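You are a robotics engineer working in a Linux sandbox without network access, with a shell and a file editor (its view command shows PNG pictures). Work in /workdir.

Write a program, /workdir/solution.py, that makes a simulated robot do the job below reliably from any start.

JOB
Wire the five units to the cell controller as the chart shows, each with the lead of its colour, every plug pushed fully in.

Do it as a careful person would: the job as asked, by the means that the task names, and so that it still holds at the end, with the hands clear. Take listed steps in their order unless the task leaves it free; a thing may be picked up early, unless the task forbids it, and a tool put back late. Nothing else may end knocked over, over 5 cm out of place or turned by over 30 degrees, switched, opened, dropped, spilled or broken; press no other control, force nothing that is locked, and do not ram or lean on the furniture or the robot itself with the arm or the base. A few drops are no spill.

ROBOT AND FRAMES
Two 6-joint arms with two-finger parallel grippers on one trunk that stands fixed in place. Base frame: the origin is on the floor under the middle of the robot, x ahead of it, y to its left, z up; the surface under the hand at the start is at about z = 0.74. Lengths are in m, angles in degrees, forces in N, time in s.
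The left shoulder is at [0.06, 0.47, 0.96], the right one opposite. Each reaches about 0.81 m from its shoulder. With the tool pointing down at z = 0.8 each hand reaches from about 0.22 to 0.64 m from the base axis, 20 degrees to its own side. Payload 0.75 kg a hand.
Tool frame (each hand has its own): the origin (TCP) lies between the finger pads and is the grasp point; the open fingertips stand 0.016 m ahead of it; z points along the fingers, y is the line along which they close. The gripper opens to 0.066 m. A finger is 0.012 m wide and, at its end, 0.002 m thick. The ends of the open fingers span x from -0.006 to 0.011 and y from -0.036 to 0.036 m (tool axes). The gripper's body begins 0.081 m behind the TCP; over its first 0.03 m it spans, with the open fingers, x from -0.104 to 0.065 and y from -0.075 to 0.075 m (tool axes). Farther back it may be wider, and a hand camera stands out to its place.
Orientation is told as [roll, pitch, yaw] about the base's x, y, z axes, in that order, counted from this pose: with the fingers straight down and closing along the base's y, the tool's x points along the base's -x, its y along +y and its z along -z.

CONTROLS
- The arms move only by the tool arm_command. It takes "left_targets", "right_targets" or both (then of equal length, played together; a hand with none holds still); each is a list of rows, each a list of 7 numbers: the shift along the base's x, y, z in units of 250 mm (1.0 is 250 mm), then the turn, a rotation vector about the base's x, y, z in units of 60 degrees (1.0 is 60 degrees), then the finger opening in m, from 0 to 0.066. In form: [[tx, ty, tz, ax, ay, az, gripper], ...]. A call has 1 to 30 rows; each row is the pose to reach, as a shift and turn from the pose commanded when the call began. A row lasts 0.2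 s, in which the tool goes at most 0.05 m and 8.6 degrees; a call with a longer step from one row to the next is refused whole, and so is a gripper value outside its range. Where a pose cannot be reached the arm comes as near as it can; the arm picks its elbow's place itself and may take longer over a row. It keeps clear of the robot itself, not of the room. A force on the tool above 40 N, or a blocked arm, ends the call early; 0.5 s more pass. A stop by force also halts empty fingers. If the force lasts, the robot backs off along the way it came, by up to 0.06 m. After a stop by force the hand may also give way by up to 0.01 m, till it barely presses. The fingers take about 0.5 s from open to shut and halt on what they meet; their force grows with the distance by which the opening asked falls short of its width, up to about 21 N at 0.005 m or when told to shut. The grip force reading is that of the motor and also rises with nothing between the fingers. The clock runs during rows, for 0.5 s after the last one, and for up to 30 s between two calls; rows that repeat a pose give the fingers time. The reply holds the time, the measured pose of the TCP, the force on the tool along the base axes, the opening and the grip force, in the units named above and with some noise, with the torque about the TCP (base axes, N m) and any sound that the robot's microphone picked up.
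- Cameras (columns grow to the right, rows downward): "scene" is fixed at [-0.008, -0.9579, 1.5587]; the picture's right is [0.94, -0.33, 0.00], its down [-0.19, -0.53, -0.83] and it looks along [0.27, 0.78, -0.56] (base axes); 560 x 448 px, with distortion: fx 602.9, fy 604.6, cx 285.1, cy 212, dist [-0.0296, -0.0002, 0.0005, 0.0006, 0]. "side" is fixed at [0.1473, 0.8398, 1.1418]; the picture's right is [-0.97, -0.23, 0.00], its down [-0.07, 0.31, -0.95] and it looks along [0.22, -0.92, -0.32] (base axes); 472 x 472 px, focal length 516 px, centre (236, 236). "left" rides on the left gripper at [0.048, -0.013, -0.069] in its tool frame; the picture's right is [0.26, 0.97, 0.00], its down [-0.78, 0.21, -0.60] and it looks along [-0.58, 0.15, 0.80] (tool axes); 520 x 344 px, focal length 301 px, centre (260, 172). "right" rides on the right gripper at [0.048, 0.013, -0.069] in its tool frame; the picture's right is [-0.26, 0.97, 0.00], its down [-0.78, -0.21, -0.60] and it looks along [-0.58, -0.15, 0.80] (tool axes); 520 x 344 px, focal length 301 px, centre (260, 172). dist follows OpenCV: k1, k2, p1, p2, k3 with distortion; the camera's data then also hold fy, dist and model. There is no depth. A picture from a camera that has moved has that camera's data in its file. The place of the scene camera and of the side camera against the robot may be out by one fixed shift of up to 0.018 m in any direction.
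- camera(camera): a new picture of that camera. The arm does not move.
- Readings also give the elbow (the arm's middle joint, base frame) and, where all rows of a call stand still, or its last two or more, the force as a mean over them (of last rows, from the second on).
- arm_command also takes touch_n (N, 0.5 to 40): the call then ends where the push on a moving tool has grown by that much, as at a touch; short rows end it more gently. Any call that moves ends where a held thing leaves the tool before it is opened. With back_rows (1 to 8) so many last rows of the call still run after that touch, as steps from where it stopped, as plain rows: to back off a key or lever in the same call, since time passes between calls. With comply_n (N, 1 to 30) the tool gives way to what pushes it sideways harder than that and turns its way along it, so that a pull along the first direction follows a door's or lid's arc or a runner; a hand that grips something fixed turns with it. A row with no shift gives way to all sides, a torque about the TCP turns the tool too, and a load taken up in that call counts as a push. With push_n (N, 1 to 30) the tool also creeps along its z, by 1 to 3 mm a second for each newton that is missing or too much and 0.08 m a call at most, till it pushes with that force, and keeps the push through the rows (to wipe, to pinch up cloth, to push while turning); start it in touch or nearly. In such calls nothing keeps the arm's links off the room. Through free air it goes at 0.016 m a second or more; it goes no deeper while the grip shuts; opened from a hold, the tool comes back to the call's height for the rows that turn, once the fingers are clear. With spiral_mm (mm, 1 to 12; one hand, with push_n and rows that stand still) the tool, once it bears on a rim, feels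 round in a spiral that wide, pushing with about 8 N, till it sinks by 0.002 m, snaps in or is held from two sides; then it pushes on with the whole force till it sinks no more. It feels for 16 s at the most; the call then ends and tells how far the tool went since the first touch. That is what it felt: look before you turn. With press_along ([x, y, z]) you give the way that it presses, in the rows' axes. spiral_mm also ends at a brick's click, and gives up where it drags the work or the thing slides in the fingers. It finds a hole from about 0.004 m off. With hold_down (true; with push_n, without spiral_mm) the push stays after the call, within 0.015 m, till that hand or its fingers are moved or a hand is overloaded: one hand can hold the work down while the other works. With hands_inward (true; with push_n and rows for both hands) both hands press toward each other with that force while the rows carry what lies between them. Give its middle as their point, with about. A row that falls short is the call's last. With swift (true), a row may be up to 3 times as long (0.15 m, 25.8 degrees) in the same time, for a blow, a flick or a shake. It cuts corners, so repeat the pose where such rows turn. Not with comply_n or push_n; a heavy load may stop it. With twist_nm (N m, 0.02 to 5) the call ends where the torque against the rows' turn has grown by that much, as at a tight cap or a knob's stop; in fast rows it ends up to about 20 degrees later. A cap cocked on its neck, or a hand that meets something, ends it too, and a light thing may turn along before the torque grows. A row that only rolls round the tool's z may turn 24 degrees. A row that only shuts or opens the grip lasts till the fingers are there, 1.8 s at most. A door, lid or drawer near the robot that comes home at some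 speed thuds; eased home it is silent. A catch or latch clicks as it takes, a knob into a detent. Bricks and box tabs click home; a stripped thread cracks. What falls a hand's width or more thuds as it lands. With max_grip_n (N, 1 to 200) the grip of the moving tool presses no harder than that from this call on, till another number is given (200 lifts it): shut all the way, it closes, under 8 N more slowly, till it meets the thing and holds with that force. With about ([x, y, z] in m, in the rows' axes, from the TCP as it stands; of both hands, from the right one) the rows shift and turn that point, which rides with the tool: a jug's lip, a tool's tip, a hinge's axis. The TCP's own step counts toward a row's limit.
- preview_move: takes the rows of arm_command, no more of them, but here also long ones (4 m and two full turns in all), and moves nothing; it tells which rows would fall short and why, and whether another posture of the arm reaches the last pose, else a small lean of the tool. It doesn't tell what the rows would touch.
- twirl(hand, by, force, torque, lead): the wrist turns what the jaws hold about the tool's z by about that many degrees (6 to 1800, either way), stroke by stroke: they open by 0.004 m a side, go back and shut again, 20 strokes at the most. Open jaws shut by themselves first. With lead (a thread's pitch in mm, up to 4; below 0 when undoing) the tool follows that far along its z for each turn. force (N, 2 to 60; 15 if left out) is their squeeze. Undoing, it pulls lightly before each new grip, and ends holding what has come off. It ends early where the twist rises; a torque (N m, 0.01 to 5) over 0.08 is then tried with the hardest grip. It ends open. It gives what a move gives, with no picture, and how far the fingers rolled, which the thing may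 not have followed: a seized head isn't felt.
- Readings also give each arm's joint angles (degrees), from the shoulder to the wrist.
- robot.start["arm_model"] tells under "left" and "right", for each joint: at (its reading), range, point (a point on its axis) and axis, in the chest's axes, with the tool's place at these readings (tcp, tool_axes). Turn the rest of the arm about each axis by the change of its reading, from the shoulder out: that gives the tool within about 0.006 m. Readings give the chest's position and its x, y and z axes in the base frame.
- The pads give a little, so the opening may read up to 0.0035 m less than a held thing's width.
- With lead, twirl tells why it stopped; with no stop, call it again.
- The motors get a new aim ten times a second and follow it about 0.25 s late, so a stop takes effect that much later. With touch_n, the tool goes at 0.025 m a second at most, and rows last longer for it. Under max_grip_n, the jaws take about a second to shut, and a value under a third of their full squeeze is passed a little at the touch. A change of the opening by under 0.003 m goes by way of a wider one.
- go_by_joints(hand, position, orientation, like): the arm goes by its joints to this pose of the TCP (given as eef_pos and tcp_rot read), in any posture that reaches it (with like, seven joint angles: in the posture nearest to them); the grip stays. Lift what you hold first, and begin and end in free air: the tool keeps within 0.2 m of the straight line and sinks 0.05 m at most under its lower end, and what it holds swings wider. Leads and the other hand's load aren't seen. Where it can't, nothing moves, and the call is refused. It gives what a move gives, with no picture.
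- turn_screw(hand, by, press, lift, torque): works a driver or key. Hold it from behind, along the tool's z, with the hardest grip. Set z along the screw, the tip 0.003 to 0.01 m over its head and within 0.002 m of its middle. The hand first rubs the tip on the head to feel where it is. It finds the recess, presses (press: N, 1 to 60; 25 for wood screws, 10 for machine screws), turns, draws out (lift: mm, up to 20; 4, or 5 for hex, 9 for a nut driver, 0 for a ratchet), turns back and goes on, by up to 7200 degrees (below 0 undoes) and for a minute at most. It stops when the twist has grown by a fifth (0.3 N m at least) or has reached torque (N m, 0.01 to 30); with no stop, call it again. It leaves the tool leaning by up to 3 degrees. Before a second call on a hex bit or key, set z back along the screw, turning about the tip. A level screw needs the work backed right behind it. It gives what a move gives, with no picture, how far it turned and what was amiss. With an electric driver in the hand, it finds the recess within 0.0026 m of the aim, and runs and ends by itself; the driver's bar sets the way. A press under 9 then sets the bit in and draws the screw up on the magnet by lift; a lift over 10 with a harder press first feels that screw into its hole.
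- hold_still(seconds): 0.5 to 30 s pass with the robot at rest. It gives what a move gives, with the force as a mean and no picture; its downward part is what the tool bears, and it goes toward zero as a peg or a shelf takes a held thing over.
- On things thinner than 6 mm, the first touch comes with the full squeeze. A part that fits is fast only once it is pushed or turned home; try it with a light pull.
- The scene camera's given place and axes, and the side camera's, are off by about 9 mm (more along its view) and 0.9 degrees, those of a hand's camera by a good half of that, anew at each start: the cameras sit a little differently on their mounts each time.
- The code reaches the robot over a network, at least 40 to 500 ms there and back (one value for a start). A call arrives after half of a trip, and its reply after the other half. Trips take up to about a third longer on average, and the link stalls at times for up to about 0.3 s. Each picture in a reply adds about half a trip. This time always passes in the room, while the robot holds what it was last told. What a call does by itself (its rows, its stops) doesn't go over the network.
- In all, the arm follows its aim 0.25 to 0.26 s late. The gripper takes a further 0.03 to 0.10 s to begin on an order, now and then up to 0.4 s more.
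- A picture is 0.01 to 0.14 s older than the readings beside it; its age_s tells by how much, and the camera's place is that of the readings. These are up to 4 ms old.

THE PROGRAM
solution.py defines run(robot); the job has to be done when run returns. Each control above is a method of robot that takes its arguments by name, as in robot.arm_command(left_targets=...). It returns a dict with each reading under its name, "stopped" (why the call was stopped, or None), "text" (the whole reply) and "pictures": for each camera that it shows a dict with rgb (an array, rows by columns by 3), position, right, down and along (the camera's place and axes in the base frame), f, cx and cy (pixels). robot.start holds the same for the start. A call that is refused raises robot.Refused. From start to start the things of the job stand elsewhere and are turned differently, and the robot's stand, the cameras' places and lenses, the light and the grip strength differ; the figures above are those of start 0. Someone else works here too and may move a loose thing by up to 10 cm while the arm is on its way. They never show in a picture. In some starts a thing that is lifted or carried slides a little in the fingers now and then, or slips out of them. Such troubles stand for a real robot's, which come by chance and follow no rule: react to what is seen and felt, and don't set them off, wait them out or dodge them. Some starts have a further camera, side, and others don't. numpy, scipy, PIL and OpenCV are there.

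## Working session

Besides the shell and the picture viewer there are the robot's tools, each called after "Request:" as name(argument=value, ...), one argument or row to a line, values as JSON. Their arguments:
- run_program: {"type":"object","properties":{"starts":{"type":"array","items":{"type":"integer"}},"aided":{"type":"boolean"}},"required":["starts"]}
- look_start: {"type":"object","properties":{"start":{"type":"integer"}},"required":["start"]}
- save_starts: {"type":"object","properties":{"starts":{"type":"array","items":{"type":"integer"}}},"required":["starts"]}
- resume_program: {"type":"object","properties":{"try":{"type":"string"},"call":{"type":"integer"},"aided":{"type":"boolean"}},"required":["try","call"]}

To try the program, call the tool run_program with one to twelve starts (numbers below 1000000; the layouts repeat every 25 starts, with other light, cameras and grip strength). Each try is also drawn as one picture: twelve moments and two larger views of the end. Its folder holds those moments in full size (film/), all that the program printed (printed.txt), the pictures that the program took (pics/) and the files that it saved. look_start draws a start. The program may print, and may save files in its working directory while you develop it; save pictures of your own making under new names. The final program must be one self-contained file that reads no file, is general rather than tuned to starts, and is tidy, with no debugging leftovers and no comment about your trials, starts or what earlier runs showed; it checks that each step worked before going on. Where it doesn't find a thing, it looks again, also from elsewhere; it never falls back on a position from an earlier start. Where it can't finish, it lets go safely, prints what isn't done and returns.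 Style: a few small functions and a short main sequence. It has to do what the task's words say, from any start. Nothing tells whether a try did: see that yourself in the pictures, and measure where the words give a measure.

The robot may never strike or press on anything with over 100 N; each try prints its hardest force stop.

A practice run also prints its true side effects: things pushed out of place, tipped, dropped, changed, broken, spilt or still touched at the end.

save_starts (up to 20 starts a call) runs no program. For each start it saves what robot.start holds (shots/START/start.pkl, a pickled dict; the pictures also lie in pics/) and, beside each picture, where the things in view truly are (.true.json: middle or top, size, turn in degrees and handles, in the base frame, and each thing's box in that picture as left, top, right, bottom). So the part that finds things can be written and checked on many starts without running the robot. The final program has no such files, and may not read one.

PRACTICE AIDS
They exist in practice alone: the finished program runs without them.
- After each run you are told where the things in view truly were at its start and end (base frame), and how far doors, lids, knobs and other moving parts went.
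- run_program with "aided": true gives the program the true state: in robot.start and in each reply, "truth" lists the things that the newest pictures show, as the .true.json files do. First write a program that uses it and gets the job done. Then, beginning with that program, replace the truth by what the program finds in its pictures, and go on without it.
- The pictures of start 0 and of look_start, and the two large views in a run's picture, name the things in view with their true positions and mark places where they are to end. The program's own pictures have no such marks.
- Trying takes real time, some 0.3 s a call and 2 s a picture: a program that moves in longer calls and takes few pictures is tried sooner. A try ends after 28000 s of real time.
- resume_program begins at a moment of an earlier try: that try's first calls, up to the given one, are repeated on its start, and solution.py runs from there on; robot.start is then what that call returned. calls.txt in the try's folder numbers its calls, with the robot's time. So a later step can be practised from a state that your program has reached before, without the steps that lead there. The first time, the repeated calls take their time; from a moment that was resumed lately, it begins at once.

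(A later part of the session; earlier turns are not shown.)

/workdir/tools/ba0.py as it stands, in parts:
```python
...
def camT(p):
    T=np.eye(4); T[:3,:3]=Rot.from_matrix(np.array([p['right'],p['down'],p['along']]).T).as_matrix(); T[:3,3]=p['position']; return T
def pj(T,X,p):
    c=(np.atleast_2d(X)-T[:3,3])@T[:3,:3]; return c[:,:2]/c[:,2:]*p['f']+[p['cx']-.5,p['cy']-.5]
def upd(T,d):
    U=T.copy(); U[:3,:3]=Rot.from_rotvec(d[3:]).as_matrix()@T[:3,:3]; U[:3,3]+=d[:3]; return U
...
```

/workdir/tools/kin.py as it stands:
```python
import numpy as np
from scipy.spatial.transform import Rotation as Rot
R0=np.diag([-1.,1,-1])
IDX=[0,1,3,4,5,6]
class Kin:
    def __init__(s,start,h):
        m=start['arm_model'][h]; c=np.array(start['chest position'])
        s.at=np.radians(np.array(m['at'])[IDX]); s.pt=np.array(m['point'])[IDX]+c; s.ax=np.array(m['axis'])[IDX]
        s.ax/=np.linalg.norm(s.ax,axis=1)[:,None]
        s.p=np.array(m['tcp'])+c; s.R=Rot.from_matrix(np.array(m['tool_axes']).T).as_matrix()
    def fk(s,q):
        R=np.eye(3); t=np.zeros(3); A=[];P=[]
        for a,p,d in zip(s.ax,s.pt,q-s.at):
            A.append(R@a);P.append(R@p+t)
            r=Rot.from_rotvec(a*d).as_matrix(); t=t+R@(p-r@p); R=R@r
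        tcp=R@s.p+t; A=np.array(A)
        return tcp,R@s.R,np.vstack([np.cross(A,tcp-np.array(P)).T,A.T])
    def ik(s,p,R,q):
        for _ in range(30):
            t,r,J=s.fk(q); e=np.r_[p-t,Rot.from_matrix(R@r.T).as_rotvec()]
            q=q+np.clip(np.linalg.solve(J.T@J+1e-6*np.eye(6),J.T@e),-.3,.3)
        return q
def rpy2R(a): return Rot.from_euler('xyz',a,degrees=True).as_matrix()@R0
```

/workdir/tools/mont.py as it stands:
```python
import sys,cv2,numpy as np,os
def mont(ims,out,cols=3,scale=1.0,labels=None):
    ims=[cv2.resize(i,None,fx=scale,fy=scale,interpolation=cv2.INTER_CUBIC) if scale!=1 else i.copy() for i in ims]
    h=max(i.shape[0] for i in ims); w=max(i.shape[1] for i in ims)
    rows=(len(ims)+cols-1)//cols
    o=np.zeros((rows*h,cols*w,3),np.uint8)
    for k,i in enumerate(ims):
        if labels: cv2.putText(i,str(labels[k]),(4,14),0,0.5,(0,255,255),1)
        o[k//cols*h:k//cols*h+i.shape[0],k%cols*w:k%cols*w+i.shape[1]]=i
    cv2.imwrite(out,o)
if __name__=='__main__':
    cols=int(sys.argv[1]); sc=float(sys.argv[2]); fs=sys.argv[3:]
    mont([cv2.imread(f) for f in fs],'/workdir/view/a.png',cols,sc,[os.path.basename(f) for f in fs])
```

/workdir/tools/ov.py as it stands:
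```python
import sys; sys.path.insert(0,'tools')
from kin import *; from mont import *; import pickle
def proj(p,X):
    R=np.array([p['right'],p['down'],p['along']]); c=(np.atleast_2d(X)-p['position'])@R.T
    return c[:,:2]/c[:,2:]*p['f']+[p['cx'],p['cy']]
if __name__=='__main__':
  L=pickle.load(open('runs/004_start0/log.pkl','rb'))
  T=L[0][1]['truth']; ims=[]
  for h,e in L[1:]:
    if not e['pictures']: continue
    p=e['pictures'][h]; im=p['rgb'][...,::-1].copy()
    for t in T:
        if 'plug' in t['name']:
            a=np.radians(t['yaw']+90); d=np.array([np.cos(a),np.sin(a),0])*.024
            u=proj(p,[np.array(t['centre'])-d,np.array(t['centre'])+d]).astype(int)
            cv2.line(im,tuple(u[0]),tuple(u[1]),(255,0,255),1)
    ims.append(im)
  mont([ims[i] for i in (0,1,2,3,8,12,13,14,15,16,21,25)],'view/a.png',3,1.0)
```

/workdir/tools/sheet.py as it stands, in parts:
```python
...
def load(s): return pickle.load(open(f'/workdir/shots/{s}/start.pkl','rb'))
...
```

View /workdir/view/a.png

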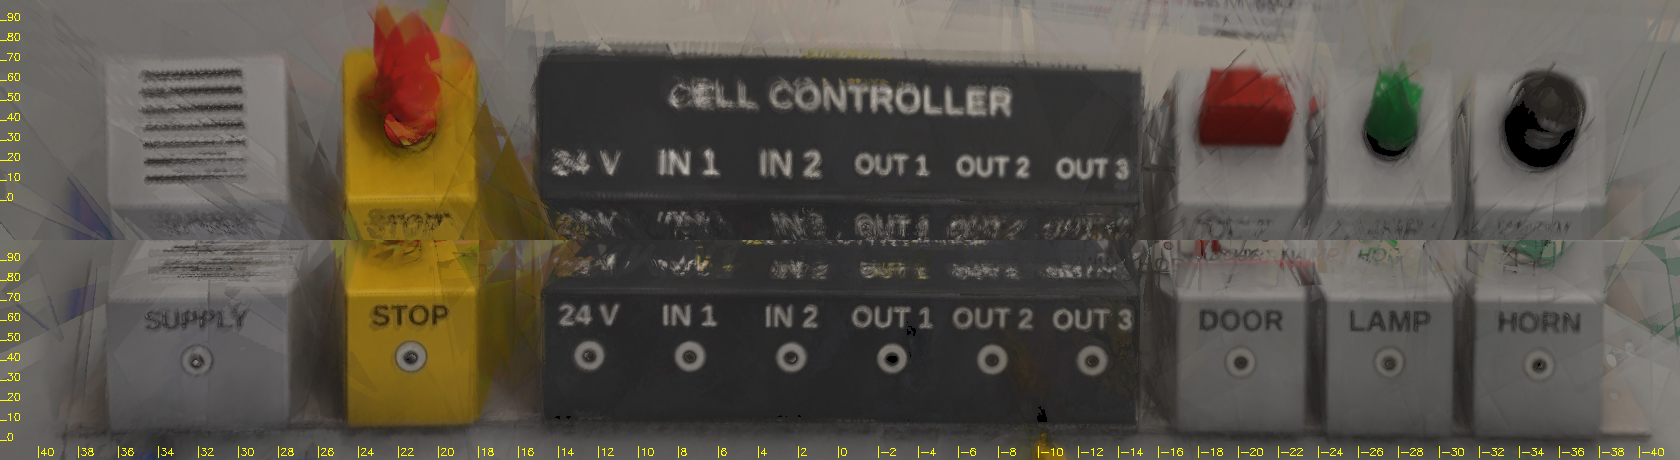

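```bash
cd /workdir; cat > tools/ba2.py <<'E'
import sys; sys.path.insert(0,'tools')
from ba0 import *
from scipy.ndimage import map_coordinates, gaussian_filter1d
So,PT=pickle.load(open('view/ba1.pkl','rb'))
tr=[t for t in json.load(open('shots/0/pics/000_scene.true.json'))['things'] if 'plug' in t['name']]
G=dict(x=.4995,y=.030,yaw=0.,zs=.038,z0=.003,H=.073,D=.07,ro=.0075,ri=.003,rx=0.0,hx=0.0,
  ys0=.32,ys1=.215,pitch=.05,yd=-.2,yl=-.275,yh=-.35,wsup=.045,wu=.0325,wc=.15,
  pf=.014,pb=-.012,pw=.0075,pr=.002,bb=-.024,br0=.0045,br1=.003,tip=.024,tr=.0025,ppx=0.,ppy=0.)
keys=list(G)
def railpts(g):
    ys=[g['ys0'],g['ys1']]+[g['pitch']*k for k in(2.5,1.5,.5,-.5,-1.5,-2.5)]+[g['yd'],g['yl'],g['yh']]
    X=[];Tn=[];K=[]
    a=np.linspace(0,2*np.pi,16,endpoint=False); c,s=np.cos(a),np.sin(a)
    for i,y in enumerate(ys):
        for r,x,k in((g['ri'],g['hx'],0),(g['ro'],g['rx'],1)):
            if k==1 and not 1<=i<=7: continue
            X.append(np.c_[x+0*a,y+r*c,g['zs']+r*s]); Tn.append(np.c_[0*a,-s,c]); K+=[k]*16
    def line(a,b,n,k):
        a,b=np.array(a),np.array(b); t=np.linspace(.1,.9,n)[:,None]; X.append(a+(b-a)*t); Tn.append(np.tile((b-a)/np.linalg.norm(b-a),(n,1))); K.extend([k]*n)
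    for y,w,n in((ys[0],g['wsup'],8),(ys[1],g['wu'],8),(0,g['wc'],30),(ys[8],g['wu'],8),(ys[9],g['wu'],8),(ys[10],g['wu'],8)):
        line((0,y-w,g['H']),(0,y+w,g['H']),n,2); line((g['D'],y-w,g['H']),(g['D'],y+w,g['H']),n,3)
        if y==ys[1]: line((0,y-w,g['z0']),(0,y+w,g['z0']),n,4)
        for sg in(-1,1): line((0,y+sg*w,g['z0']),(0,y+sg*w,g['H']),6,5); line((0,y+sg*w,g['H']),(g['D'],y+sg*w,g['H']),6,6)
    R=Rot.from_euler('z',g['yaw']).as_matrix()
    return np.vstack(X)@R.T+[g['x'],g['y'],.74],np.vstack(Tn)@R.T,np.array(K)
def fib(n):
    i=np.arange(n)+.5; z=1-2*i/n; a=i*2.39996; return np.c_[np.sqrt(1-z*z)*np.cos(a),np.sqrt(1-z*z)*np.sin(a),z]
F=fib(400); A=np.linspace(0,2*np.pi,24,endpoint=False)
def plugparts(g):
    r=g['pr']; c=np.c_[np.where(F[:,0]>0,g['pf']-r,g['pb']+r),np.sign(F[:,1:])*(g['pw']-r)]
    ring=lambda x,r:np.c_[x+0*A,r*np.cos(A),r*np.sin(A)]
    return [c+r*F,np.vstack([ring(g['pb'],g['br0']),ring(g['bb'],g['br1'])]),np.vstack([ring(g['pf'],g['tr']),F*g['tr']+[g['tip']-g['tr'],0,0]])]
def plugw(t,X):
    return X@Rot.from_euler('z',t['yaw']+90,degrees=True).as_matrix().T+[t['centre'][0],t['centre'][1],.7475]
def search(img,u,n,w):
    s=np.arange(-w-1,w+1.01,.5); q=u[:,None]+n[:,None]*s[:,None]
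    prof=cv2.remap(img,q.astype('f4'),None,cv2.INTER_CUBIC,borderMode=cv2.BORDER_REPLICATE)
    d=np.linalg.norm(gaussian_filter1d(prof,1.2,axis=1,order=1),axis=2); k=d[:,2:-2].argmax(1)+2; i=np.arange(len(u))
    a,b,c=d[i,k-1],d[i,k],d[i,k+1]; off=s[k]+.25*(a-c)/np.minimum(a-2*b+c,-1e-6)
    ok=(b>2.5)&(b>=a)&(b>=c)&(u>4).all(1)&(u<[515,339]).all(1)
    return off,ok,b
fm={h:cv2.dilate((np.max([p['rgb'].max(2) for p,T in PT if h in p['file'] and '004' in p['file'] or h in p['file'] and '000' in p['file']],0)<62).astype('u1'),np.ones((9,9))) for h in('left','right')}
PT=[(p,T) for p,T in PT if not any(k in p['file'] for k in('083_r',))]
def free(p,u):
    m=fm['left' if 'left' in p['file'] else 'right']; v=np.clip(u.round().astype(int),0,[519,343]); return m[v[:,1],v[:,0]]==0
Ts=[T for p,T in PT]; g=dict(G)
def pjg(T,X,p,g): return pj(T,X,p)+[g['ppx']*1000,g['ppy']*1000]
for it,w in enumerate([5,5,4,3,3,2,2,2,2]):
    O=[]; X,Tn,K=railpts(g); parts=plugparts(g)
    for (p,_),T in zip(PT,Ts):
        img=p['rgb'].astype('f4'); u=pjg(T,X,p,g); t=pjg(T,X+Tn*1e-4,p,g)-u; n=np.c_[t[:,1],-t[:,0]]/np.linalg.norm(t,axis=1)[:,None]
        off,ok,b=search(img,u,n,w); ok&=free(p,u)&(((X-T[:3,3])@T[:3,2])>.03)
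        ro=(np.nonzero(ok)[0],n[ok],((u*n).sum(1)+off)[ok]); po=[]
        for tt in tr:
            us=[pjg(T,plugw(tt,Q),p,g) for Q in parts]
            if not (0<us[0].mean(0)[0]<520 and 0<us[0].mean(0)[1]<344): continue
            hs=[cv2.convexHull(x.astype('f4'),returnPoints=False)[:,0] for x in us]
            for k in range(3):
                if k==2 and np.linalg.norm(np.array(tt['centre'])-T[:3,3])>.19: continue
                h=hs[k]; v=us[k][h]; e=np.roll(v,-1,0)-v; L=np.linalg.norm(e,axis=1); cs=np.r_[0,np.cumsum(L)]; s=np.arange(0,cs[-1],3.); j=np.searchsorted(cs,s,'right')-1; f=((s-cs[j])/L[j])[:,None]
                u=v[j]+f*e[j]; n=np.c_[e[j,1],-e[j,0]]/L[j][:,None]; off,ok,b=search(img,u,n,w); ok&=free(p,u)
                for k2 in range(3):
                    if k2!=k: ok&=np.array([cv2.pointPolygonTest(us[k2][hs[k2]].astype('f4'),tuple(map(float,x)),True)<-2 for x in u])
                po.append((tt,k,h[j][ok],np.roll(h,-1)[j][ok],f[ok],n[ok],((u*n).sum(1)+off)[ok]))
        O.append((ro,po))
    def resid(g,i,T,c):
        X,parts=c; p=PT[i][0]; ro,po=O[i]; r=[(pjg(T,X[ro[0]],p,g)*ro[1]).sum(1)-ro[2]]
        for tt,k,a,b,f,n,d in po: r.append(((pjg(T,plugw(tt,parts[k][a]*(1-f)+parts[k][b]*f),p,g)*n).sum(1)-d)*.6)
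        return np.concatenate(r)
    N=len(keys)+6*len(Ts); Hs=np.zeros((N,N)); bs=np.zeros(N); allr=[]
    c0=(X,parts); gs=[dict(g,**{k:g[k]+1e-5}) for k in keys]; cs_=[(railpts(x)[0],plugparts(x)) for x in gs]
    for i,T in enumerate(Ts):
        r=resid(g,i,T,c0); J=np.array([resid(x,i,T,c)-r for x,c in zip(gs,cs_)]+[resid(g,i,upd(T,d*1e-5),c0)-r for d in np.eye(6)]).T/1e-5
        W=1/(1+(r/(w/4))**2); ix=np.r_[np.arange(len(keys)),len(keys)+6*i+np.arange(6)]; Hs[np.ix_(ix,ix)]+=J.T@(J*W[:,None]); bs[ix]+=J.T@(W*r); allr.append(r)
    dm=np.full(N,1e4); dm[len(keys)-2:len(keys)]=1e12
    d=-np.linalg.solve(Hs+np.diag(dm),bs)
    for k,x in zip(keys,d): g[k]+=x
    Ts=[upd(T,d[len(keys)+6*i:][:6]) for i,T in enumerate(Ts)]
    print(it,np.median(abs(np.concatenate(allr))))
print({k:round(float(v)*1000,2) for k,v in g.items()})
ims=[]
for (p,_),T,(ro,po) in zip(PT,Ts,O):
    T0=camT(p); print(p['file'][5:],np.round((T[:3,3]-T0[:3,3])*1000,1),np.round(Rot.from_matrix(T[:3,:3]@T0[:3,:3].T).as_rotvec(degrees=True),1))
    im=cv2.resize(p['rgb'][...,::-1],None,fx=2,fy=2)
    for u in pj(T,X[ro[0]],p): cv2.circle(im,tuple((u*2+.5).round().astype(int)),1,(255,0,255),-1)
    for tt,k,a,b,f,n,d in po:
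        for u in pj(T,plugw(tt,parts[k][a]*(1-f)+parts[k][b]*f),p): cv2.circle(im,tuple((u*2+.5).round().astype(int)),1,(255,255,0),-1)
    ims.append(im)
mont([ims[i] for i in(5,6,11,19)],'view/a.png',2)
pickle.dump((g,[(p,T) for (p,_),T in zip(PT,Ts)]),open('view/ba2.pkl','wb'))
E
time python3 tools/ba2.py
```

```text
0 1.5537868924438953
1 0.8553956821560689
2 0.48990097735075433
3 0.3405742414295673
4 0.2577560886740855
5 0.20805186927316865
6 0.1950208842754364
7 0.18853973150254147
8 0.1875160187482834
{'x': 496.62, 'y': 30.08, 'yaw': -0.4, 'zs': 41.69, 'z0': 5.39, 'H': 73.08, 'D': 68.62, 'ro': 7.4, 'ri': 3.28, 'rx': -1.08, 'hx': -1.49, 'ys0': 319.83, 'ys1': 214.8, 'pitch': 50.01, 'yd': -199.98, 'yl': -274.93, 'yh': -350.13, 'wsup': 44.61, 'wu': 32.34, 'wc': 149.33, 'pf': 14.09, 'pb': -13.17, 'pw': 7.24, 'pr': 2.61, 'bb': -31.89, 'br0': 4.48, 'br1': 0.85, 'tip': 23.79, 'tr': 2.66, 'ppx': -0.0, 'ppy': -0.0}
003_start0/pics/000_left.png [11.3  7.  -6.9] [-2.6  2.4  2.4]
003_start0/pics/000_right.png [ 0.7  2.6 -5.3] [-2.1 -1.4 -1.2]
003_start0/pics/002_right.png [0.6 4.9 0.2] [-3.2 -0.2 -1. ]
003_start0/pics/005_left.png [14.7  9.9 -6. ] [-2.5  2.8  3.1]
003_start0/pics/007_left.png [10.8  9.2 -8.6] [-2.   2.3  2.5]
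003_start0/pics/010_left.png [10.9  7.4 -9.5] [-2.7  0.6  5. ]
003_start0/pics/012_left.png [12.7  8.2 -8.1] [-2.6  1.7  4.5]
003_start0/pics/014_left.png [13.7 10.7 -7.4] [-2.7  2.5  3. ]
003_start0/pics/017_left.png [14.7  8.7 -6.9] [-2.5  2.4  2.5]
003_start0/pics/029_left.png [10.2  5.3 -7.8] [-3.5  0.7  3.7]
003_start0/pics/031_right.png [ 1.3  2.2 -2.1] [-2.3  0.4  0. ]
003_start0/pics/033_right.png [-1.5  2.5 -6. ] [-2.2 -1.  -0.2]
003_start0/pics/036_right.png [-3.2  2.4 -6.3] [-1.9 -1.6 -0.9]
003_start0/pics/038_right.png [-4.   2.7 -7.6] [-2.1 -1.7 -1.6]
003_start0/pics/041_right.png [-1.   3.2 -4.2] [-2.5  0.2 -0.1]
004_start0/pics/003_left.png [11.3  6.  -7.9] [-3.1  1.1  4.5]
004_start0/pics/006_left.png [13.1  7.9 -6.1] [-3.   2.   4.3]
004_start0/pics/008_left.png [14.1  9.9 -6.3] [-2.9  2.3  4.1]
004_start0/pics/010_left.png [17.9  7.9 -4.5] [-2.8  3.1  4.1]
004_start0/pics/013_left.png [15.1 11.3 -5.2] [-2.4  1.5  5. ]
004_start0/pics/022_left.png [10.3 14.1 -5.8] [-2.8  1.4  5.1]
004_start0/pics/071_right.png [ 1.2  4.  -1.8] [-2.9 -0.1 -0.5]
004_start0/pics/074_right.png [ 1.5  4.1 -4. ] [-1.9 -1.1 -0.6]
004_start0/pics/076_right.png [-0.5  3.4 -6.2] [-1.6 -1.7 -0.5]
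004_start0/pics/078_right.png [-1.4  3.9 -6.3] [-1.2 -1.1 -0.4]
004_start0/pics/081_right.png [ 0.8  4.2 -5.3] [-0.8 -1.6 -0. ]
004_start0/pics/088_right.png [ 1.7  3.4 -3.2] [-1.   0.7  0.8]
004_start0/pics/090_right.png [4.  4.3 0.6] [-1.7  1.4 -0.2]
004_start0/pics/097_right.png [-1.5  3.6 -7. ] [-0.3 -0.9  0.7]
real	0m24.649s
user	0m26.228s
sys	0m0.437s
```

View /workdir/view/a.png

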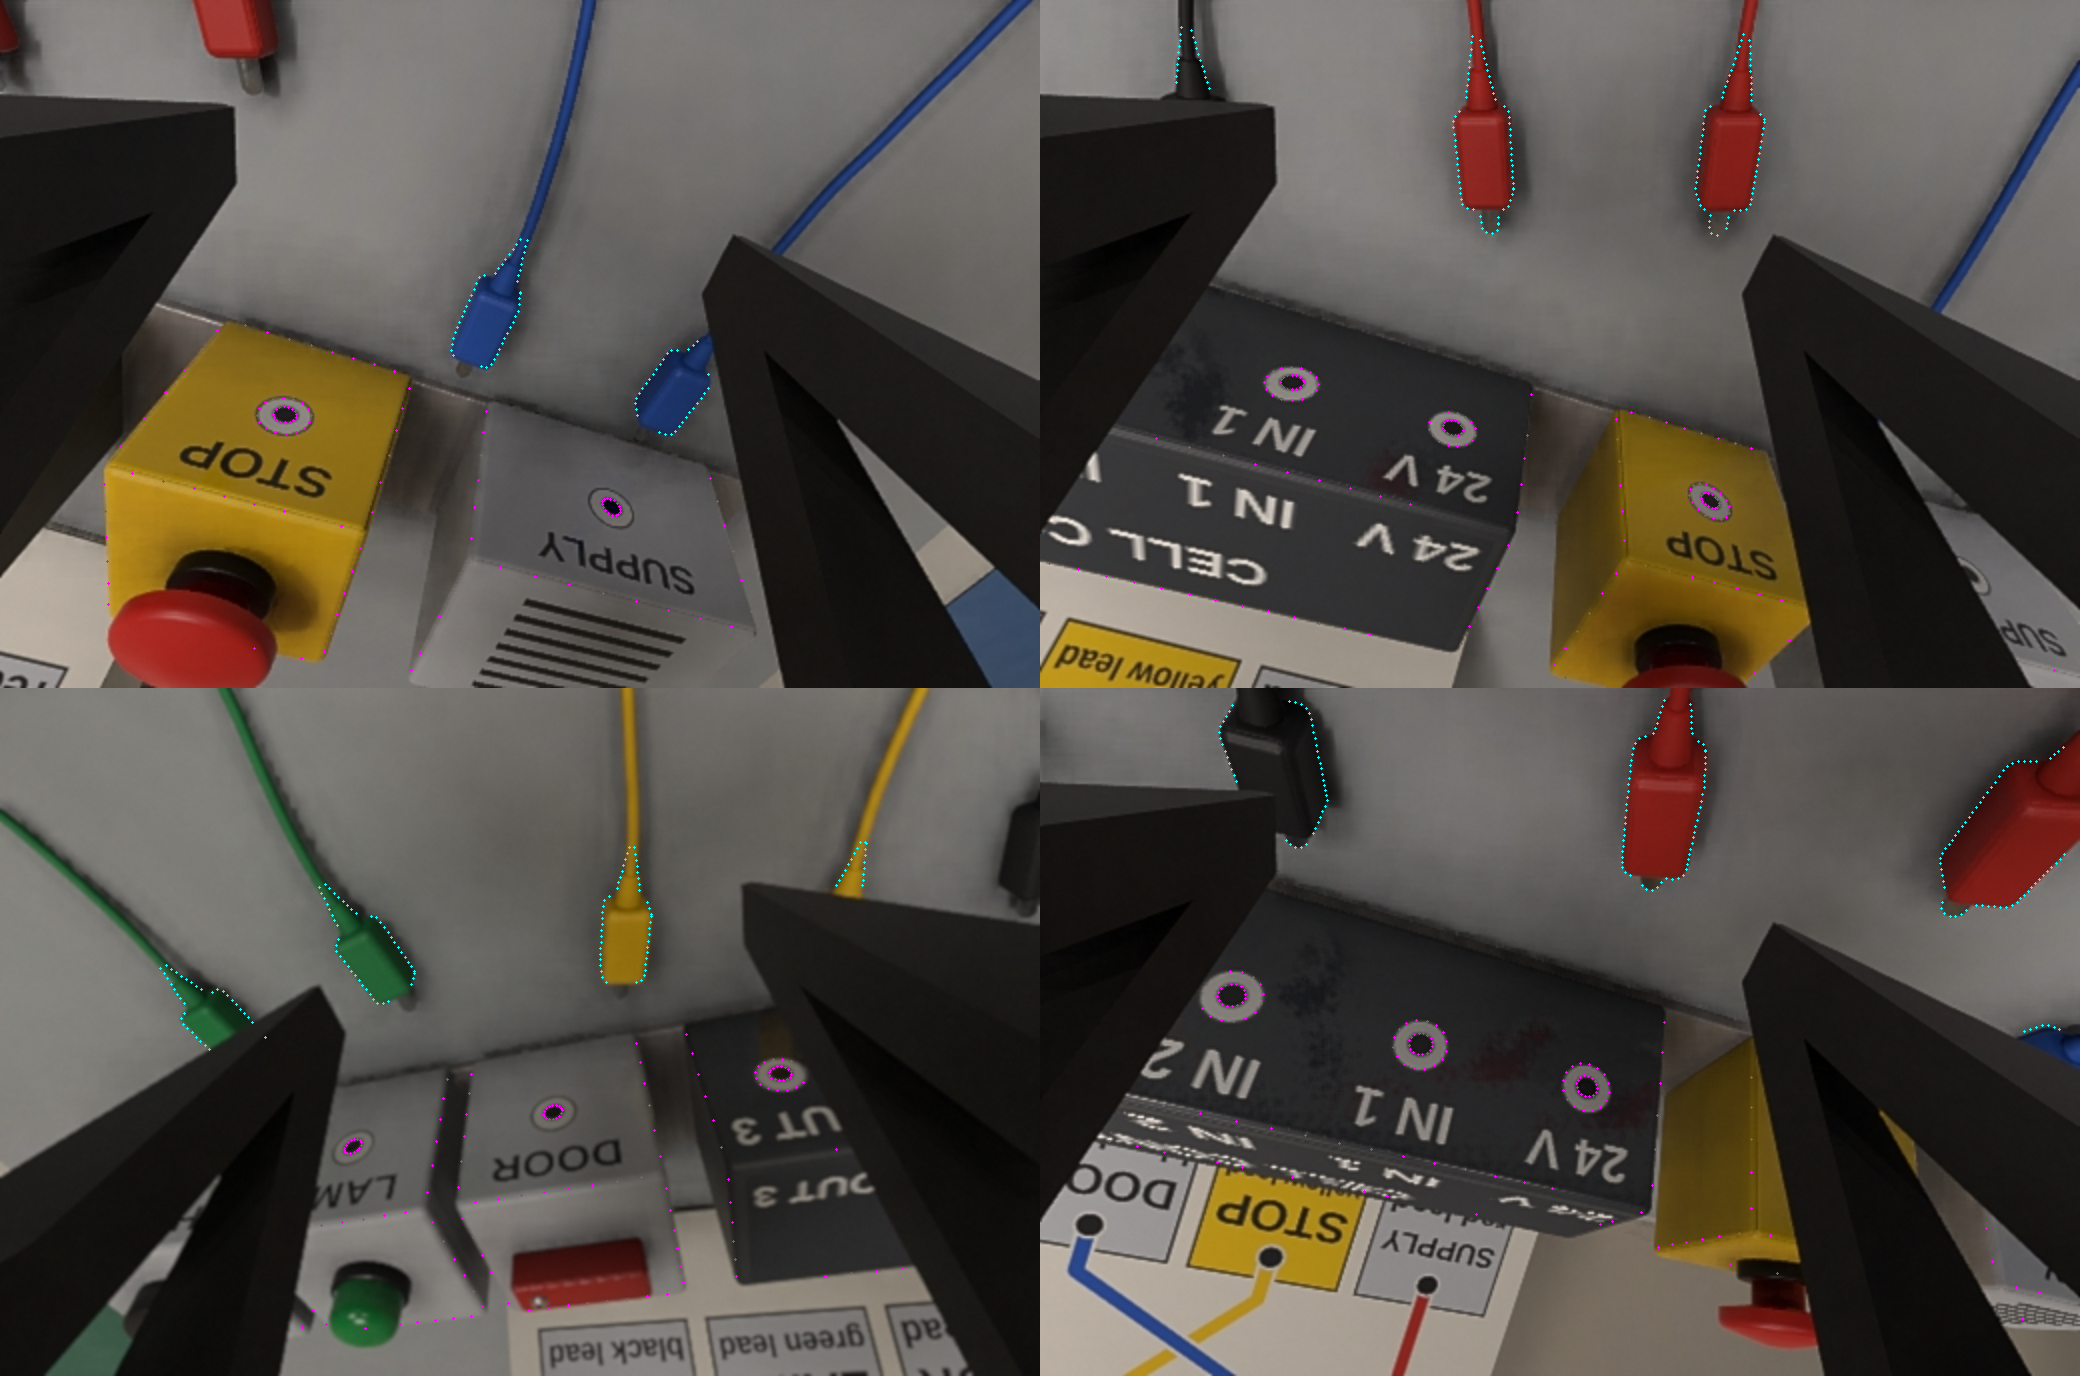

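```bash
cd /workdir; cat > tools/cal.py <<'E'
import sys; sys.path.insert(0,'tools')
from ba0 import *
g,PT=pickle.load(open('view/ba2.pkl','rb'))
st=pickle.load(open('shots/0/start.pkl','rb'))
def mk(p,R):
    T=np.eye(4);T[:3,:3]=R;T[:3,3]=p;return T
for h in('left','right'):
    K=Kin(st,h); M=np.linalg.inv(mk(st[h+'_eef_pos'],rpy2R(st[h+'_tcp_rot'])))@camT(st['pictures'][h]); print(h,M)
    D=[]
    for p,T in PT:
        if h in p['file']:
            W=camT(p)@np.linalg.inv(M); q=K.ik(W[:3,3],W[:3,:3],K.at); D.append((q,T))
    def tau(q):
        p,R,J=K.fk(q); w=p-R[:,2]*.12; Jw=J[:3]+np.cross(J[3:].T,w-p).T
        return -Jw[2]
    for mode in('off','off+sag'):
        def res(v):
            r=[]
            for q,T in D:
                p,R,J=K.fk(q+v[:6]+(v[12:18]*tau(q) if mode!='off' else 0)); C=mk(p,R)@upd(M,v[6:12])
                r+=[(C[:3,3]-T[:3,3])/.001,Rot.from_matrix(C[:3,:3]@T[:3,:3].T).as_rotvec(degrees=True)/.3]
            return np.concatenate(r+[v[:6]/.03,v[6:9]/.004,v[9:12]/.008,v[12:]/.1])
        s=least_squares(res,np.zeros(18)); r=s.fun[:-18].reshape(-1,6)
        print(mode,'off',np.degrees(s.x[:6]).round(2),'mount',(s.x[6:9]*1000).round(1),np.degrees(s.x[9:12]).round(2),'sag deg/m',np.degrees(s.x[12:]).round(1)); print('  rms',r.std(0)[:3].round(2),(r.std(0)[3:]*.3).round(2))
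E
python3 tools/cal.py
```

```text
left [[ 0.2579 -0.7755 -0.5763  0.048 ]
 [ 0.9662  0.2069  0.154  -0.0131]
 [-0.0001 -0.5965  0.8026 -0.0697]
 [ 0.      0.      0.      1.    ]]
off off [-1.25  0.04  0.06  3.54 -0.38  1.47] mount [-9.9  9.7  8.8] [ 0.17 -0.23 -0.18] sag deg/m [0. 0. 0. 0. 0. 0.]
  rms [0.71 0.71 0.71] [0.12 0.22 0.12]
off+sag off [-1.25  0.1   0.18  3.54 -0.38  1.47] mount [-9.8  9.7  8.8] [ 0.17 -0.23 -0.18] sag deg/m [ 0.  -0.1 -0.5 -0.5  1.  -0. ]
  rms [0.72 0.71 0.69] [0.12 0.22 0.12]
right [[-0.2542 -0.7768 -0.5762  0.0478]
 [ 0.9672 -0.2042 -0.1513  0.0125]
 [-0.0001 -0.5957  0.8032 -0.0698]
 [ 0.      0.      0.      1.    ]]
off off [ 0.56  1.13 -1.27 -2.35  1.    1.73] mount [2.9 1.1 0.4] [0.17 0.11 0.12] sag deg/m [0. 0. 0. 0. 0. 0.]
  rms [0.99 1.31 1.46] [0.33 0.56 0.22]
off+sag off [ 0.5   1.32 -1.75 -2.35  1.01  1.69] mount [ 3.1  1.5 -0.2] [0.12 0.09 0.11] sag deg/m [ 0.  -0.3  1.8 -2.1 -6.7 -0. ]
  rms [0.92 1.29 1.39] [0.31 0.58 0.2 ]
```

```bash
cd /workdir; (cat tools/kin.py; cat <<'E'
import pickle
def run(robot):
    log=[('start',dict(robot.start))]
    K={h:Kin(robot.start,h) for h in('left','right')}
    cmd={h:(np.array(robot.start[h+'_eef_pos']),rpy2R(robot.start[h+'_tcp_rot'])) for h in K}
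    def go(T,g=0.066,tag='',hold=0):
        dd={h:(T[h][0]-cmd[h][0],Rot.from_matrix(T[h][1]@cmd[h][1].T).as_rotvec(degrees=True)) for h in T}
        n=max(int(max(np.linalg.norm(d)/.04,np.linalg.norm(rv)/7))+1 for d,rv in dd.values())
        rep=robot.arm_command(**{h+'_targets':[[float(x) for x in (*(d*min(k/n,1)/0.25),*(rv*min(k/n,1)/60),g)] for k in range(1,n+1+hold)] for h,(d,rv) in dd.items()})
        cmd.update(T); e=dict(rep); e['cmd']=dict(cmd); log.append((tag,e)); return rep
    go({h:(np.array([.36,.25*s,.86]),rpy2R([0,20,0])) for h,s in(('left',1),('right',-1))})
    for g in (.066,.045,.03,.015):
        go(dict(cmd),g,hold=2)
        for h in K: log[-1][1]['pictures'].update(robot.camera(camera=h)['pictures'])
    go({'left':(np.array([.44,.12,.83]),rpy2R([0,-30,0])),'right':(np.array([.42,-.3,.83]),rpy2R([0,-20,0]))})
    q0={h:K[h].ik(*cmd[h],np.radians(np.array(log[-1][1][h+'_joint angles'])[IDX])) for h in K}
    amp=np.radians([.7,2.4,1.6,1.6,1.6,1.6])
    for a in [1,.8,.6,.4,.2,0,-.2,-.4,-.6,-.8,-1,-1,-.8,-.6,-.4,-.2,0,.2,.4,.6,.8,1,1,-1,1,-.8,.8,-.6,.6]:
        go({h:K[h].fk(q0[h]+a*amp)[:2] for h in K},tag='f')
    pickle.dump(log,open('log.pkl','wb'))
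E
) > solution.py
```

```text
(no output)
```

Request:
run_program(
  starts=[0,1,2],
)

```text
start 0: the program ran to its end; ended at 45 s after 43 calls; force stops 0; side effects: none; picture: runs/005_start0/film.png
truly, at the start (base frame, m): blue lead middle [0.335, 0.336, 0.743]; blue plug middle [0.468, 0.364, 0.747], turned -93.0 degrees; blue plug middle [0.464, 0.294, 0.747], turned -93.0 degrees; red lead middle [0.285, 0.129, 0.743]; red plug middle [0.397, 0.206, 0.747], turned -70.0 degrees; red plug middle [0.421, 0.14, 0.747], turned -70.0 degrees; black lead middle [0.319, 0.011, 0.743]; black plug middle [0.446, 0.06, 0.747], turned -83.0 degrees; black plug middle [0.454, -0.009, 0.747], turned -88.0 degrees; yellow lead middle [0.334, -0.071, 0.743]; yellow plug middle [0.47, -0.067, 0.747], turned -102.0 degrees; yellow plug middle [0.454, -0.135, 0.747], turned -103.0 degrees; green lead middle [0.319, -0.281, 0.743]; green plug middle [0.441, -0.22, 0.747], turned -79.0 degrees; green plug middle [0.455, -0.289, 0.747], turned -79.0 degrees; wiring chart middle [0.722, -0.021, 0.873], turned -94.0 degrees
truly, at the end (base frame, m): blue lead middle [0.335, 0.336, 0.743]; blue plug middle [0.468, 0.364, 0.747], turned -93.0 degrees; blue plug middle [0.464, 0.294, 0.747], turned -93.0 degrees; red lead middle [0.285, 0.129, 0.743]; red plug middle [0.397, 0.206, 0.747], turned -70.0 degrees; red plug middle [0.421, 0.14, 0.747], turned -70.0 degrees; black lead middle [0.319, 0.011, 0.743]; black plug middle [0.446, 0.06, 0.747], turned -83.0 degrees; black plug middle [0.454, -0.009, 0.747], turned -88.0 degrees; yellow lead middle [0.334, -0.071, 0.743]; yellow plug middle [0.47, -0.067, 0.747], turned -102.0 degrees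; yellow plug middle [0.454, -0.135, 0.747], turned -103.0 degrees; green lead middle [0.319, -0.281, 0.743]; green plug middle [0.441, -0.22, 0.747], turned -79.0 degrees; green plug middle [0.455, -0.289, 0.747], turned -79.0 degrees; wiring chart middle [0.722, -0.021, 0.873], turned -94.0 degrees

start 1: the program ran to its end; ended at 39 s after 43 calls; force stops 0; side effects: none; picture: runs/005_start1/film.png
truly, at the start (base frame, m): blue lead middle [0.27, 0.347, 0.743]; blue plug middle [0.391, 0.408, 0.747], turned -78.0 degrees; blue plug middle [0.406, 0.339, 0.747], turned -78.0 degrees; red lead middle [0.292, 0.141, 0.744]; red plug middle [0.412, 0.207, 0.747], turned -71.0 degrees; red plug middle [0.428, 0.139, 0.747], turned -74.0 degrees; black lead middle [0.27, 0.053, 0.743]; black plug middle [0.406, 0.043, 0.747], turned -104.0 degrees; black plug middle [0.384, -0.023, 0.747], turned -110.0 degrees; yellow lead middle [0.332, 0.003, 0.743]; yellow plug middle [0.467, -0.029, 0.747], turned -116.0 degrees; yellow plug middle [0.432, -0.089, 0.747], turned -118.0 degrees; green lead middle [0.323, -0.169, 0.743]; green plug middle [0.458, -0.187, 0.747], turned -113.0 degrees; green plug middle [0.431, -0.252, 0.747], turned -113.0 degrees; wiring chart middle [0.711, 0.029, 0.873], turned -99.0 degrees
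truly, at the end (base frame, m): blue lead middle [0.27, 0.347, 0.743]; blue plug middle [0.391, 0.408, 0.747], turned -78.0 degrees; blue plug middle [0.406, 0.339, 0.747], turned -78.0 degrees; red lead middle [0.292, 0.141, 0.744]; red plug middle [0.412, 0.207, 0.747], turned -71.0 degrees; red plug middle [0.428, 0.139, 0.747], turned -74.0 degrees; black lead middle [0.27, 0.053, 0.743]; black plug middle [0.406, 0.043, 0.747], turned -104.0 degrees; black plug middle [0.384, -0.023, 0.747], turned -110.0 degrees; yellow lead middle [0.332, 0.003, 0.743]; yellow plug middle [0.467, -0.029, 0.747], turned -116.0 degrees; yellow plug middle [0.432, -0.089, 0.747], turned -118.0 degrees; green lead middle [0.323, -0.169, 0.743]; green plug middle [0.458, -0.187, 0.747], turned -113.0 degrees; green plug middle [0.431, -0.252, 0.747], turned -113.0 degrees; wiring chart middle [0.711, 0.029, 0.873], turned -99.0 degrees

start 2: the program ran to its end; ended at 38 s after 43 calls; force stops 0; side effects: none; picture: runs/005_start2/film.png
truly, at the start (base frame, m): blue lead middle [0.273, 0.205, 0.743]; blue plug middle [0.378, 0.292, 0.747], turned -64.0 degrees; blue plug middle [0.407, 0.227, 0.747], turned -66.0 degrees; red lead middle [0.298, 0.117, 0.744]; red plug middle [0.446, 0.175, 0.747], turned -79.0 degrees; red plug middle [0.406, 0.101, 0.747], turned -69.0 degrees; black lead middle [0.35, 0.016, 0.743]; black plug middle [0.484, 0.029, 0.747], turned -91.0 degrees; black plug middle [0.477, -0.038, 0.747], turned -104.0 degrees; yellow lead middle [0.321, -0.186, 0.743]; yellow plug middle [0.456, -0.167, 0.747], turned -96.0 degrees; yellow plug middle [0.448, -0.236, 0.747], turned -96.0 degrees; green lead middle [0.302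, -0.386, 0.743]; green plug middle [0.422, -0.32, 0.747], turned -76.0 degrees; green plug middle [0.439, -0.388, 0.747], turned -76.0 degrees
truly, at the end (base frame, m): blue lead middle [0.273, 0.205, 0.743]; blue plug middle [0.378, 0.292, 0.747], turned -64.0 degrees; blue plug middle [0.407, 0.227, 0.747], turned -66.0 degrees; red lead middle [0.298, 0.117, 0.744]; red plug middle [0.446, 0.175, 0.747], turned -79.0 degrees; red plug middle [0.406, 0.101, 0.747], turned -69.0 degrees; black lead middle [0.35, 0.016, 0.743]; black plug middle [0.484, 0.029, 0.747], turned -91.0 degrees; black plug middle [0.477, -0.038, 0.747], turned -104.0 degrees; yellow lead middle [0.321, -0.186, 0.743]; yellow plug middle [0.456, -0.167, 0.747], turned -96.0 degrees; yellow plug middle [0.448, -0.236, 0.747], turned -96.0 degrees; green lead middle [0.302, -0.386, 0.743]; green plug middle [0.422, -0.32, 0.747], turned -76.0 degrees; green plug middle [0.439, -0.388, 0.747], turned -76.0 degrees; wiring chart middle [0.771, 0.099, 0.873], turned -95.0 degrees
```

```bash
cd /workdir; cat > tools/j2.py <<'E'
import sys; sys.path.insert(0,'tools')
from kin import *; import pickle,cv2
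np.set_printoptions(precision=2,suppress=True,linewidth=200)
im=np.full((6*230,6*300,3),255,'u1')
for si,s in enumerate((0,1,2)):
  L=pickle.load(open(f'runs/005_start{s}/log.pkl','rb'))
  for hi,h in enumerate(('left','right')):
    K=Kin(L[0][1],h); C=[];Q=[];Tq=[]
    for tag,e in L:
        if tag!='f': continue
        q=np.radians(np.array(e[h+'_joint angles'])[IDX])
        qm=K.ik(np.array(e[h+'_eef_pos']),rpy2R(e[h+'_tcp_rot']),q); qc=K.ik(*e['cmd'][h],q)
        C.append(qc);Q.append(qm); Tq.append(K.fk(qm)[2].T@np.r_[e[h+'_force'],e[h+'_ft_torque']])
    C,Q,Tq=np.degrees(C),np.degrees(Q),np.array(Tq); U=C-Q
    print(s,h,Q[0],'umin',U.min(0),'umax',U.max(0))
    f=[np.polyfit(U[:,j],Tq[:,j],1) for j in range(6)]
    print('    k Nm/deg',np.array([x[0] for x in f]),'u0',np.array([-x[1]/x[0] for x in f]),'res',np.array([np.std(np.polyval(f[j],U[:,j])-Tq[:,j]) for j in range(6)]))
    for j in range(6):
        a=abs(C[:,j]-C[:,j].mean()).max(); o=np.array([150+300*j,115+230*(si*2+hi)])
        P=(np.c_[C[:,j]-C[:,j].mean(),-(Q[:,j]-Q[:,j].mean())]/a*110+o).astype(int)
        cv2.polylines(im,[P[:22]],False,(200,0,0)); 
        for p in P[:23]: cv2.circle(im,tuple(p),2,(200,0,0),-1)
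        for p in P[23:]: cv2.circle(im,tuple(p),3,(0,0,255),1)
cv2.imwrite('view/a.png',im)
E
python3 tools/j2.py
```

```text
0 left [ 51.76  33.24  97.71 -36.91  40.3   80.05] umin [-0.25 -1.33 -2.54 -0.13  0.29 -1.12] umax [ 0.26  1.28 -0.93  1.12  1.37  0.28]
    k Nm/deg [ 0.26 -2.43 -5.09 -1.29 -2.1  -0.01] u0 [-0.57  0.22 -1.46  0.59  0.71 -0.99] res [0.53 0.58 1.51 0.3  0.6  0.07]
0 right [ 30.44  14.56 124.46 -18.98  29.13  47.58] umin [ 0.07 -0.65 -1.49 -1.9  -0.38  0.92] umax [ 0.7   2.11 -0.38 -0.7   0.74  2.23]
    k Nm/deg [-0.51 -2.22 -4.97 -0.48 -1.44 -0.03] u0 [ 0.43  1.08 -0.89 -1.28  0.08  1.43] res [0.28 0.6  0.72 0.17 0.45 0.07]
1 left [ 52.11  33.28  97.68 -37.5   40.09  80.64] umin [-0.4  -1.51 -1.81  0.45  0.11 -1.05] umax [ 0.35  1.43 -0.36  1.39  1.28 -0.15]
    k Nm/deg [-0.68 -2.19 -3.66 -1.29 -0.84 -0.15] u0 [-0.04  0.18 -1.04  0.91  0.36 -0.67] res [0.37 0.69 1.25 0.3  0.57 0.07]
1 right [ 30.56  14.78 124.09 -19.49  29.31  48.41] umin [-0.01 -0.56 -1.36 -2.4  -0.52  1.15] umax [ 0.75  2.04 -0.15 -0.67  0.67  2.54]
    k Nm/deg [-0.75 -2.17 -4.81 -0.36 -1.44 -0.01] u0 [ 0.41  1.09 -0.71 -1.34  0.04  1.38] res [0.28 0.62 1.02 0.18 0.37 0.08]
2 left [ 51.58  33.09  97.77 -36.61  39.92  79.42] umin [-0.27 -1.23 -2.13 -0.76  0.29 -0.59] umax [ 0.42  1.64 -0.77  0.68  1.48  0.75]
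    k Nm/deg [-0.67 -2.19 -3.68 -0.84 -1.1  -0.14] u0 [ 0.29  0.51 -1.44  0.2   0.75  0.2 ] res [0.36 0.56 1.1  0.35 0.45 0.08]
2 right [ 30.08  15.06 124.72 -19.35  28.22  47.79] umin [ 0.25 -0.5  -1.43 -2.45 -0.31  1.3 ] umax [ 0.82  2.07 -0.13 -0.8   0.97  2.81]
    k Nm/deg [ 0.39 -2.28 -5.38 -0.28 -2.04 -0.03] u0 [ 0.66  0.98 -0.88 -1.47  0.19  2.52] res [0.29 0.59 0.98 0.18 0.58 0.07]
```

View /workdir/view/a.png

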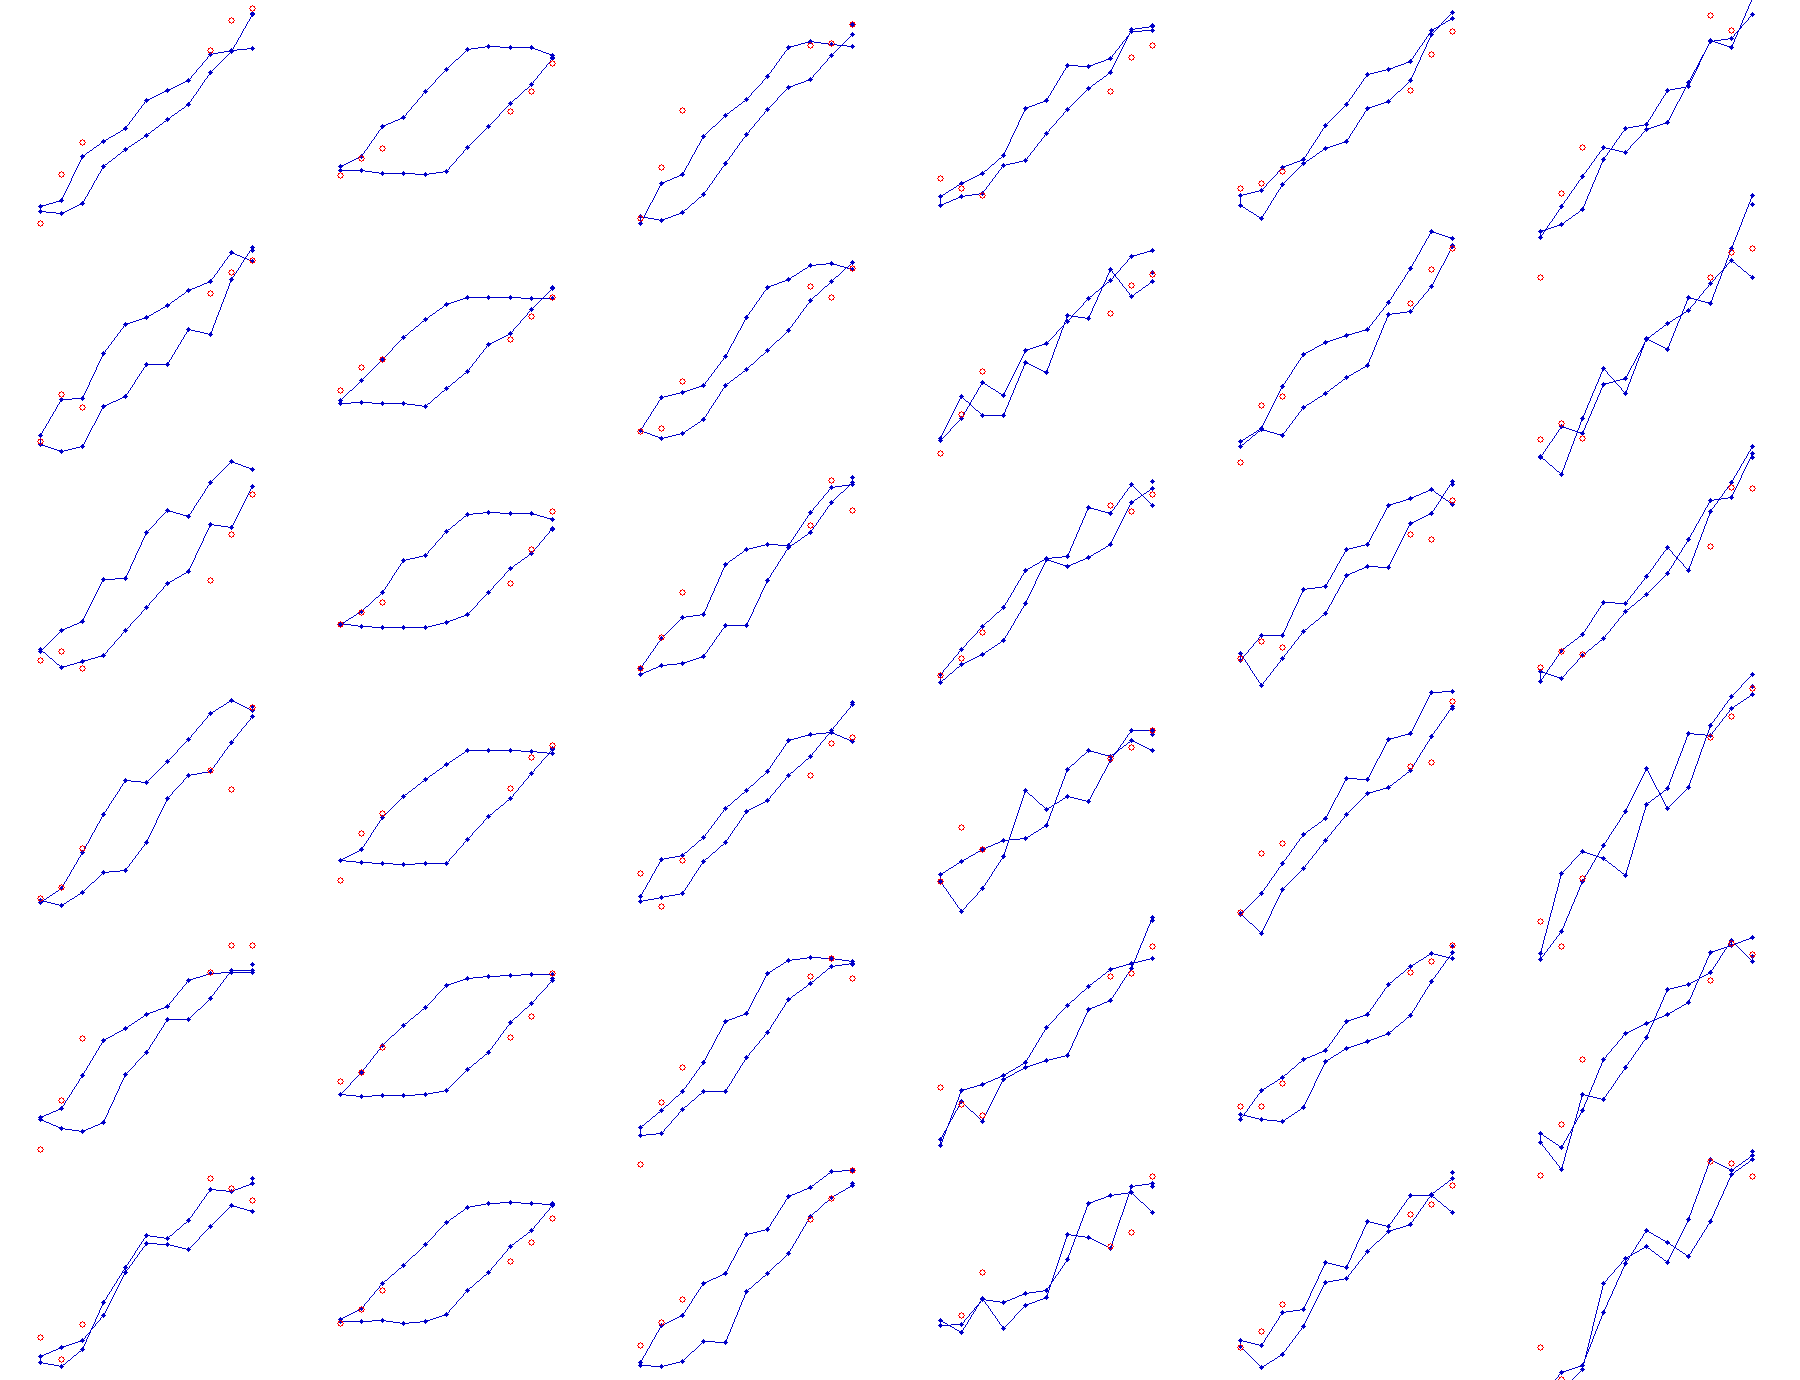

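```bash
cd /workdir; python3 - <<'E'
import pickle,sys,numpy as np,cv2
sys.path.insert(0,'tools')
from mont import *
L=pickle.load(open('runs/005_start1/log.pkl','rb'))
ims=[];lb=[]
for tag,e in L[1:]:
    for h,p in e['pictures'].items():
        im=(255*(p['rgb'][...,::-1]/255.)**.6).astype('u1'); ims.append(im); lb.append((h,e[h+'_width']))
mont([ims[i] for i in (0,1,4,5,6,7)],'view/a.png',2,1.6,[lb[i] for i in (0,1,4,5,6,7)])
E
```

```text
(no output)
```

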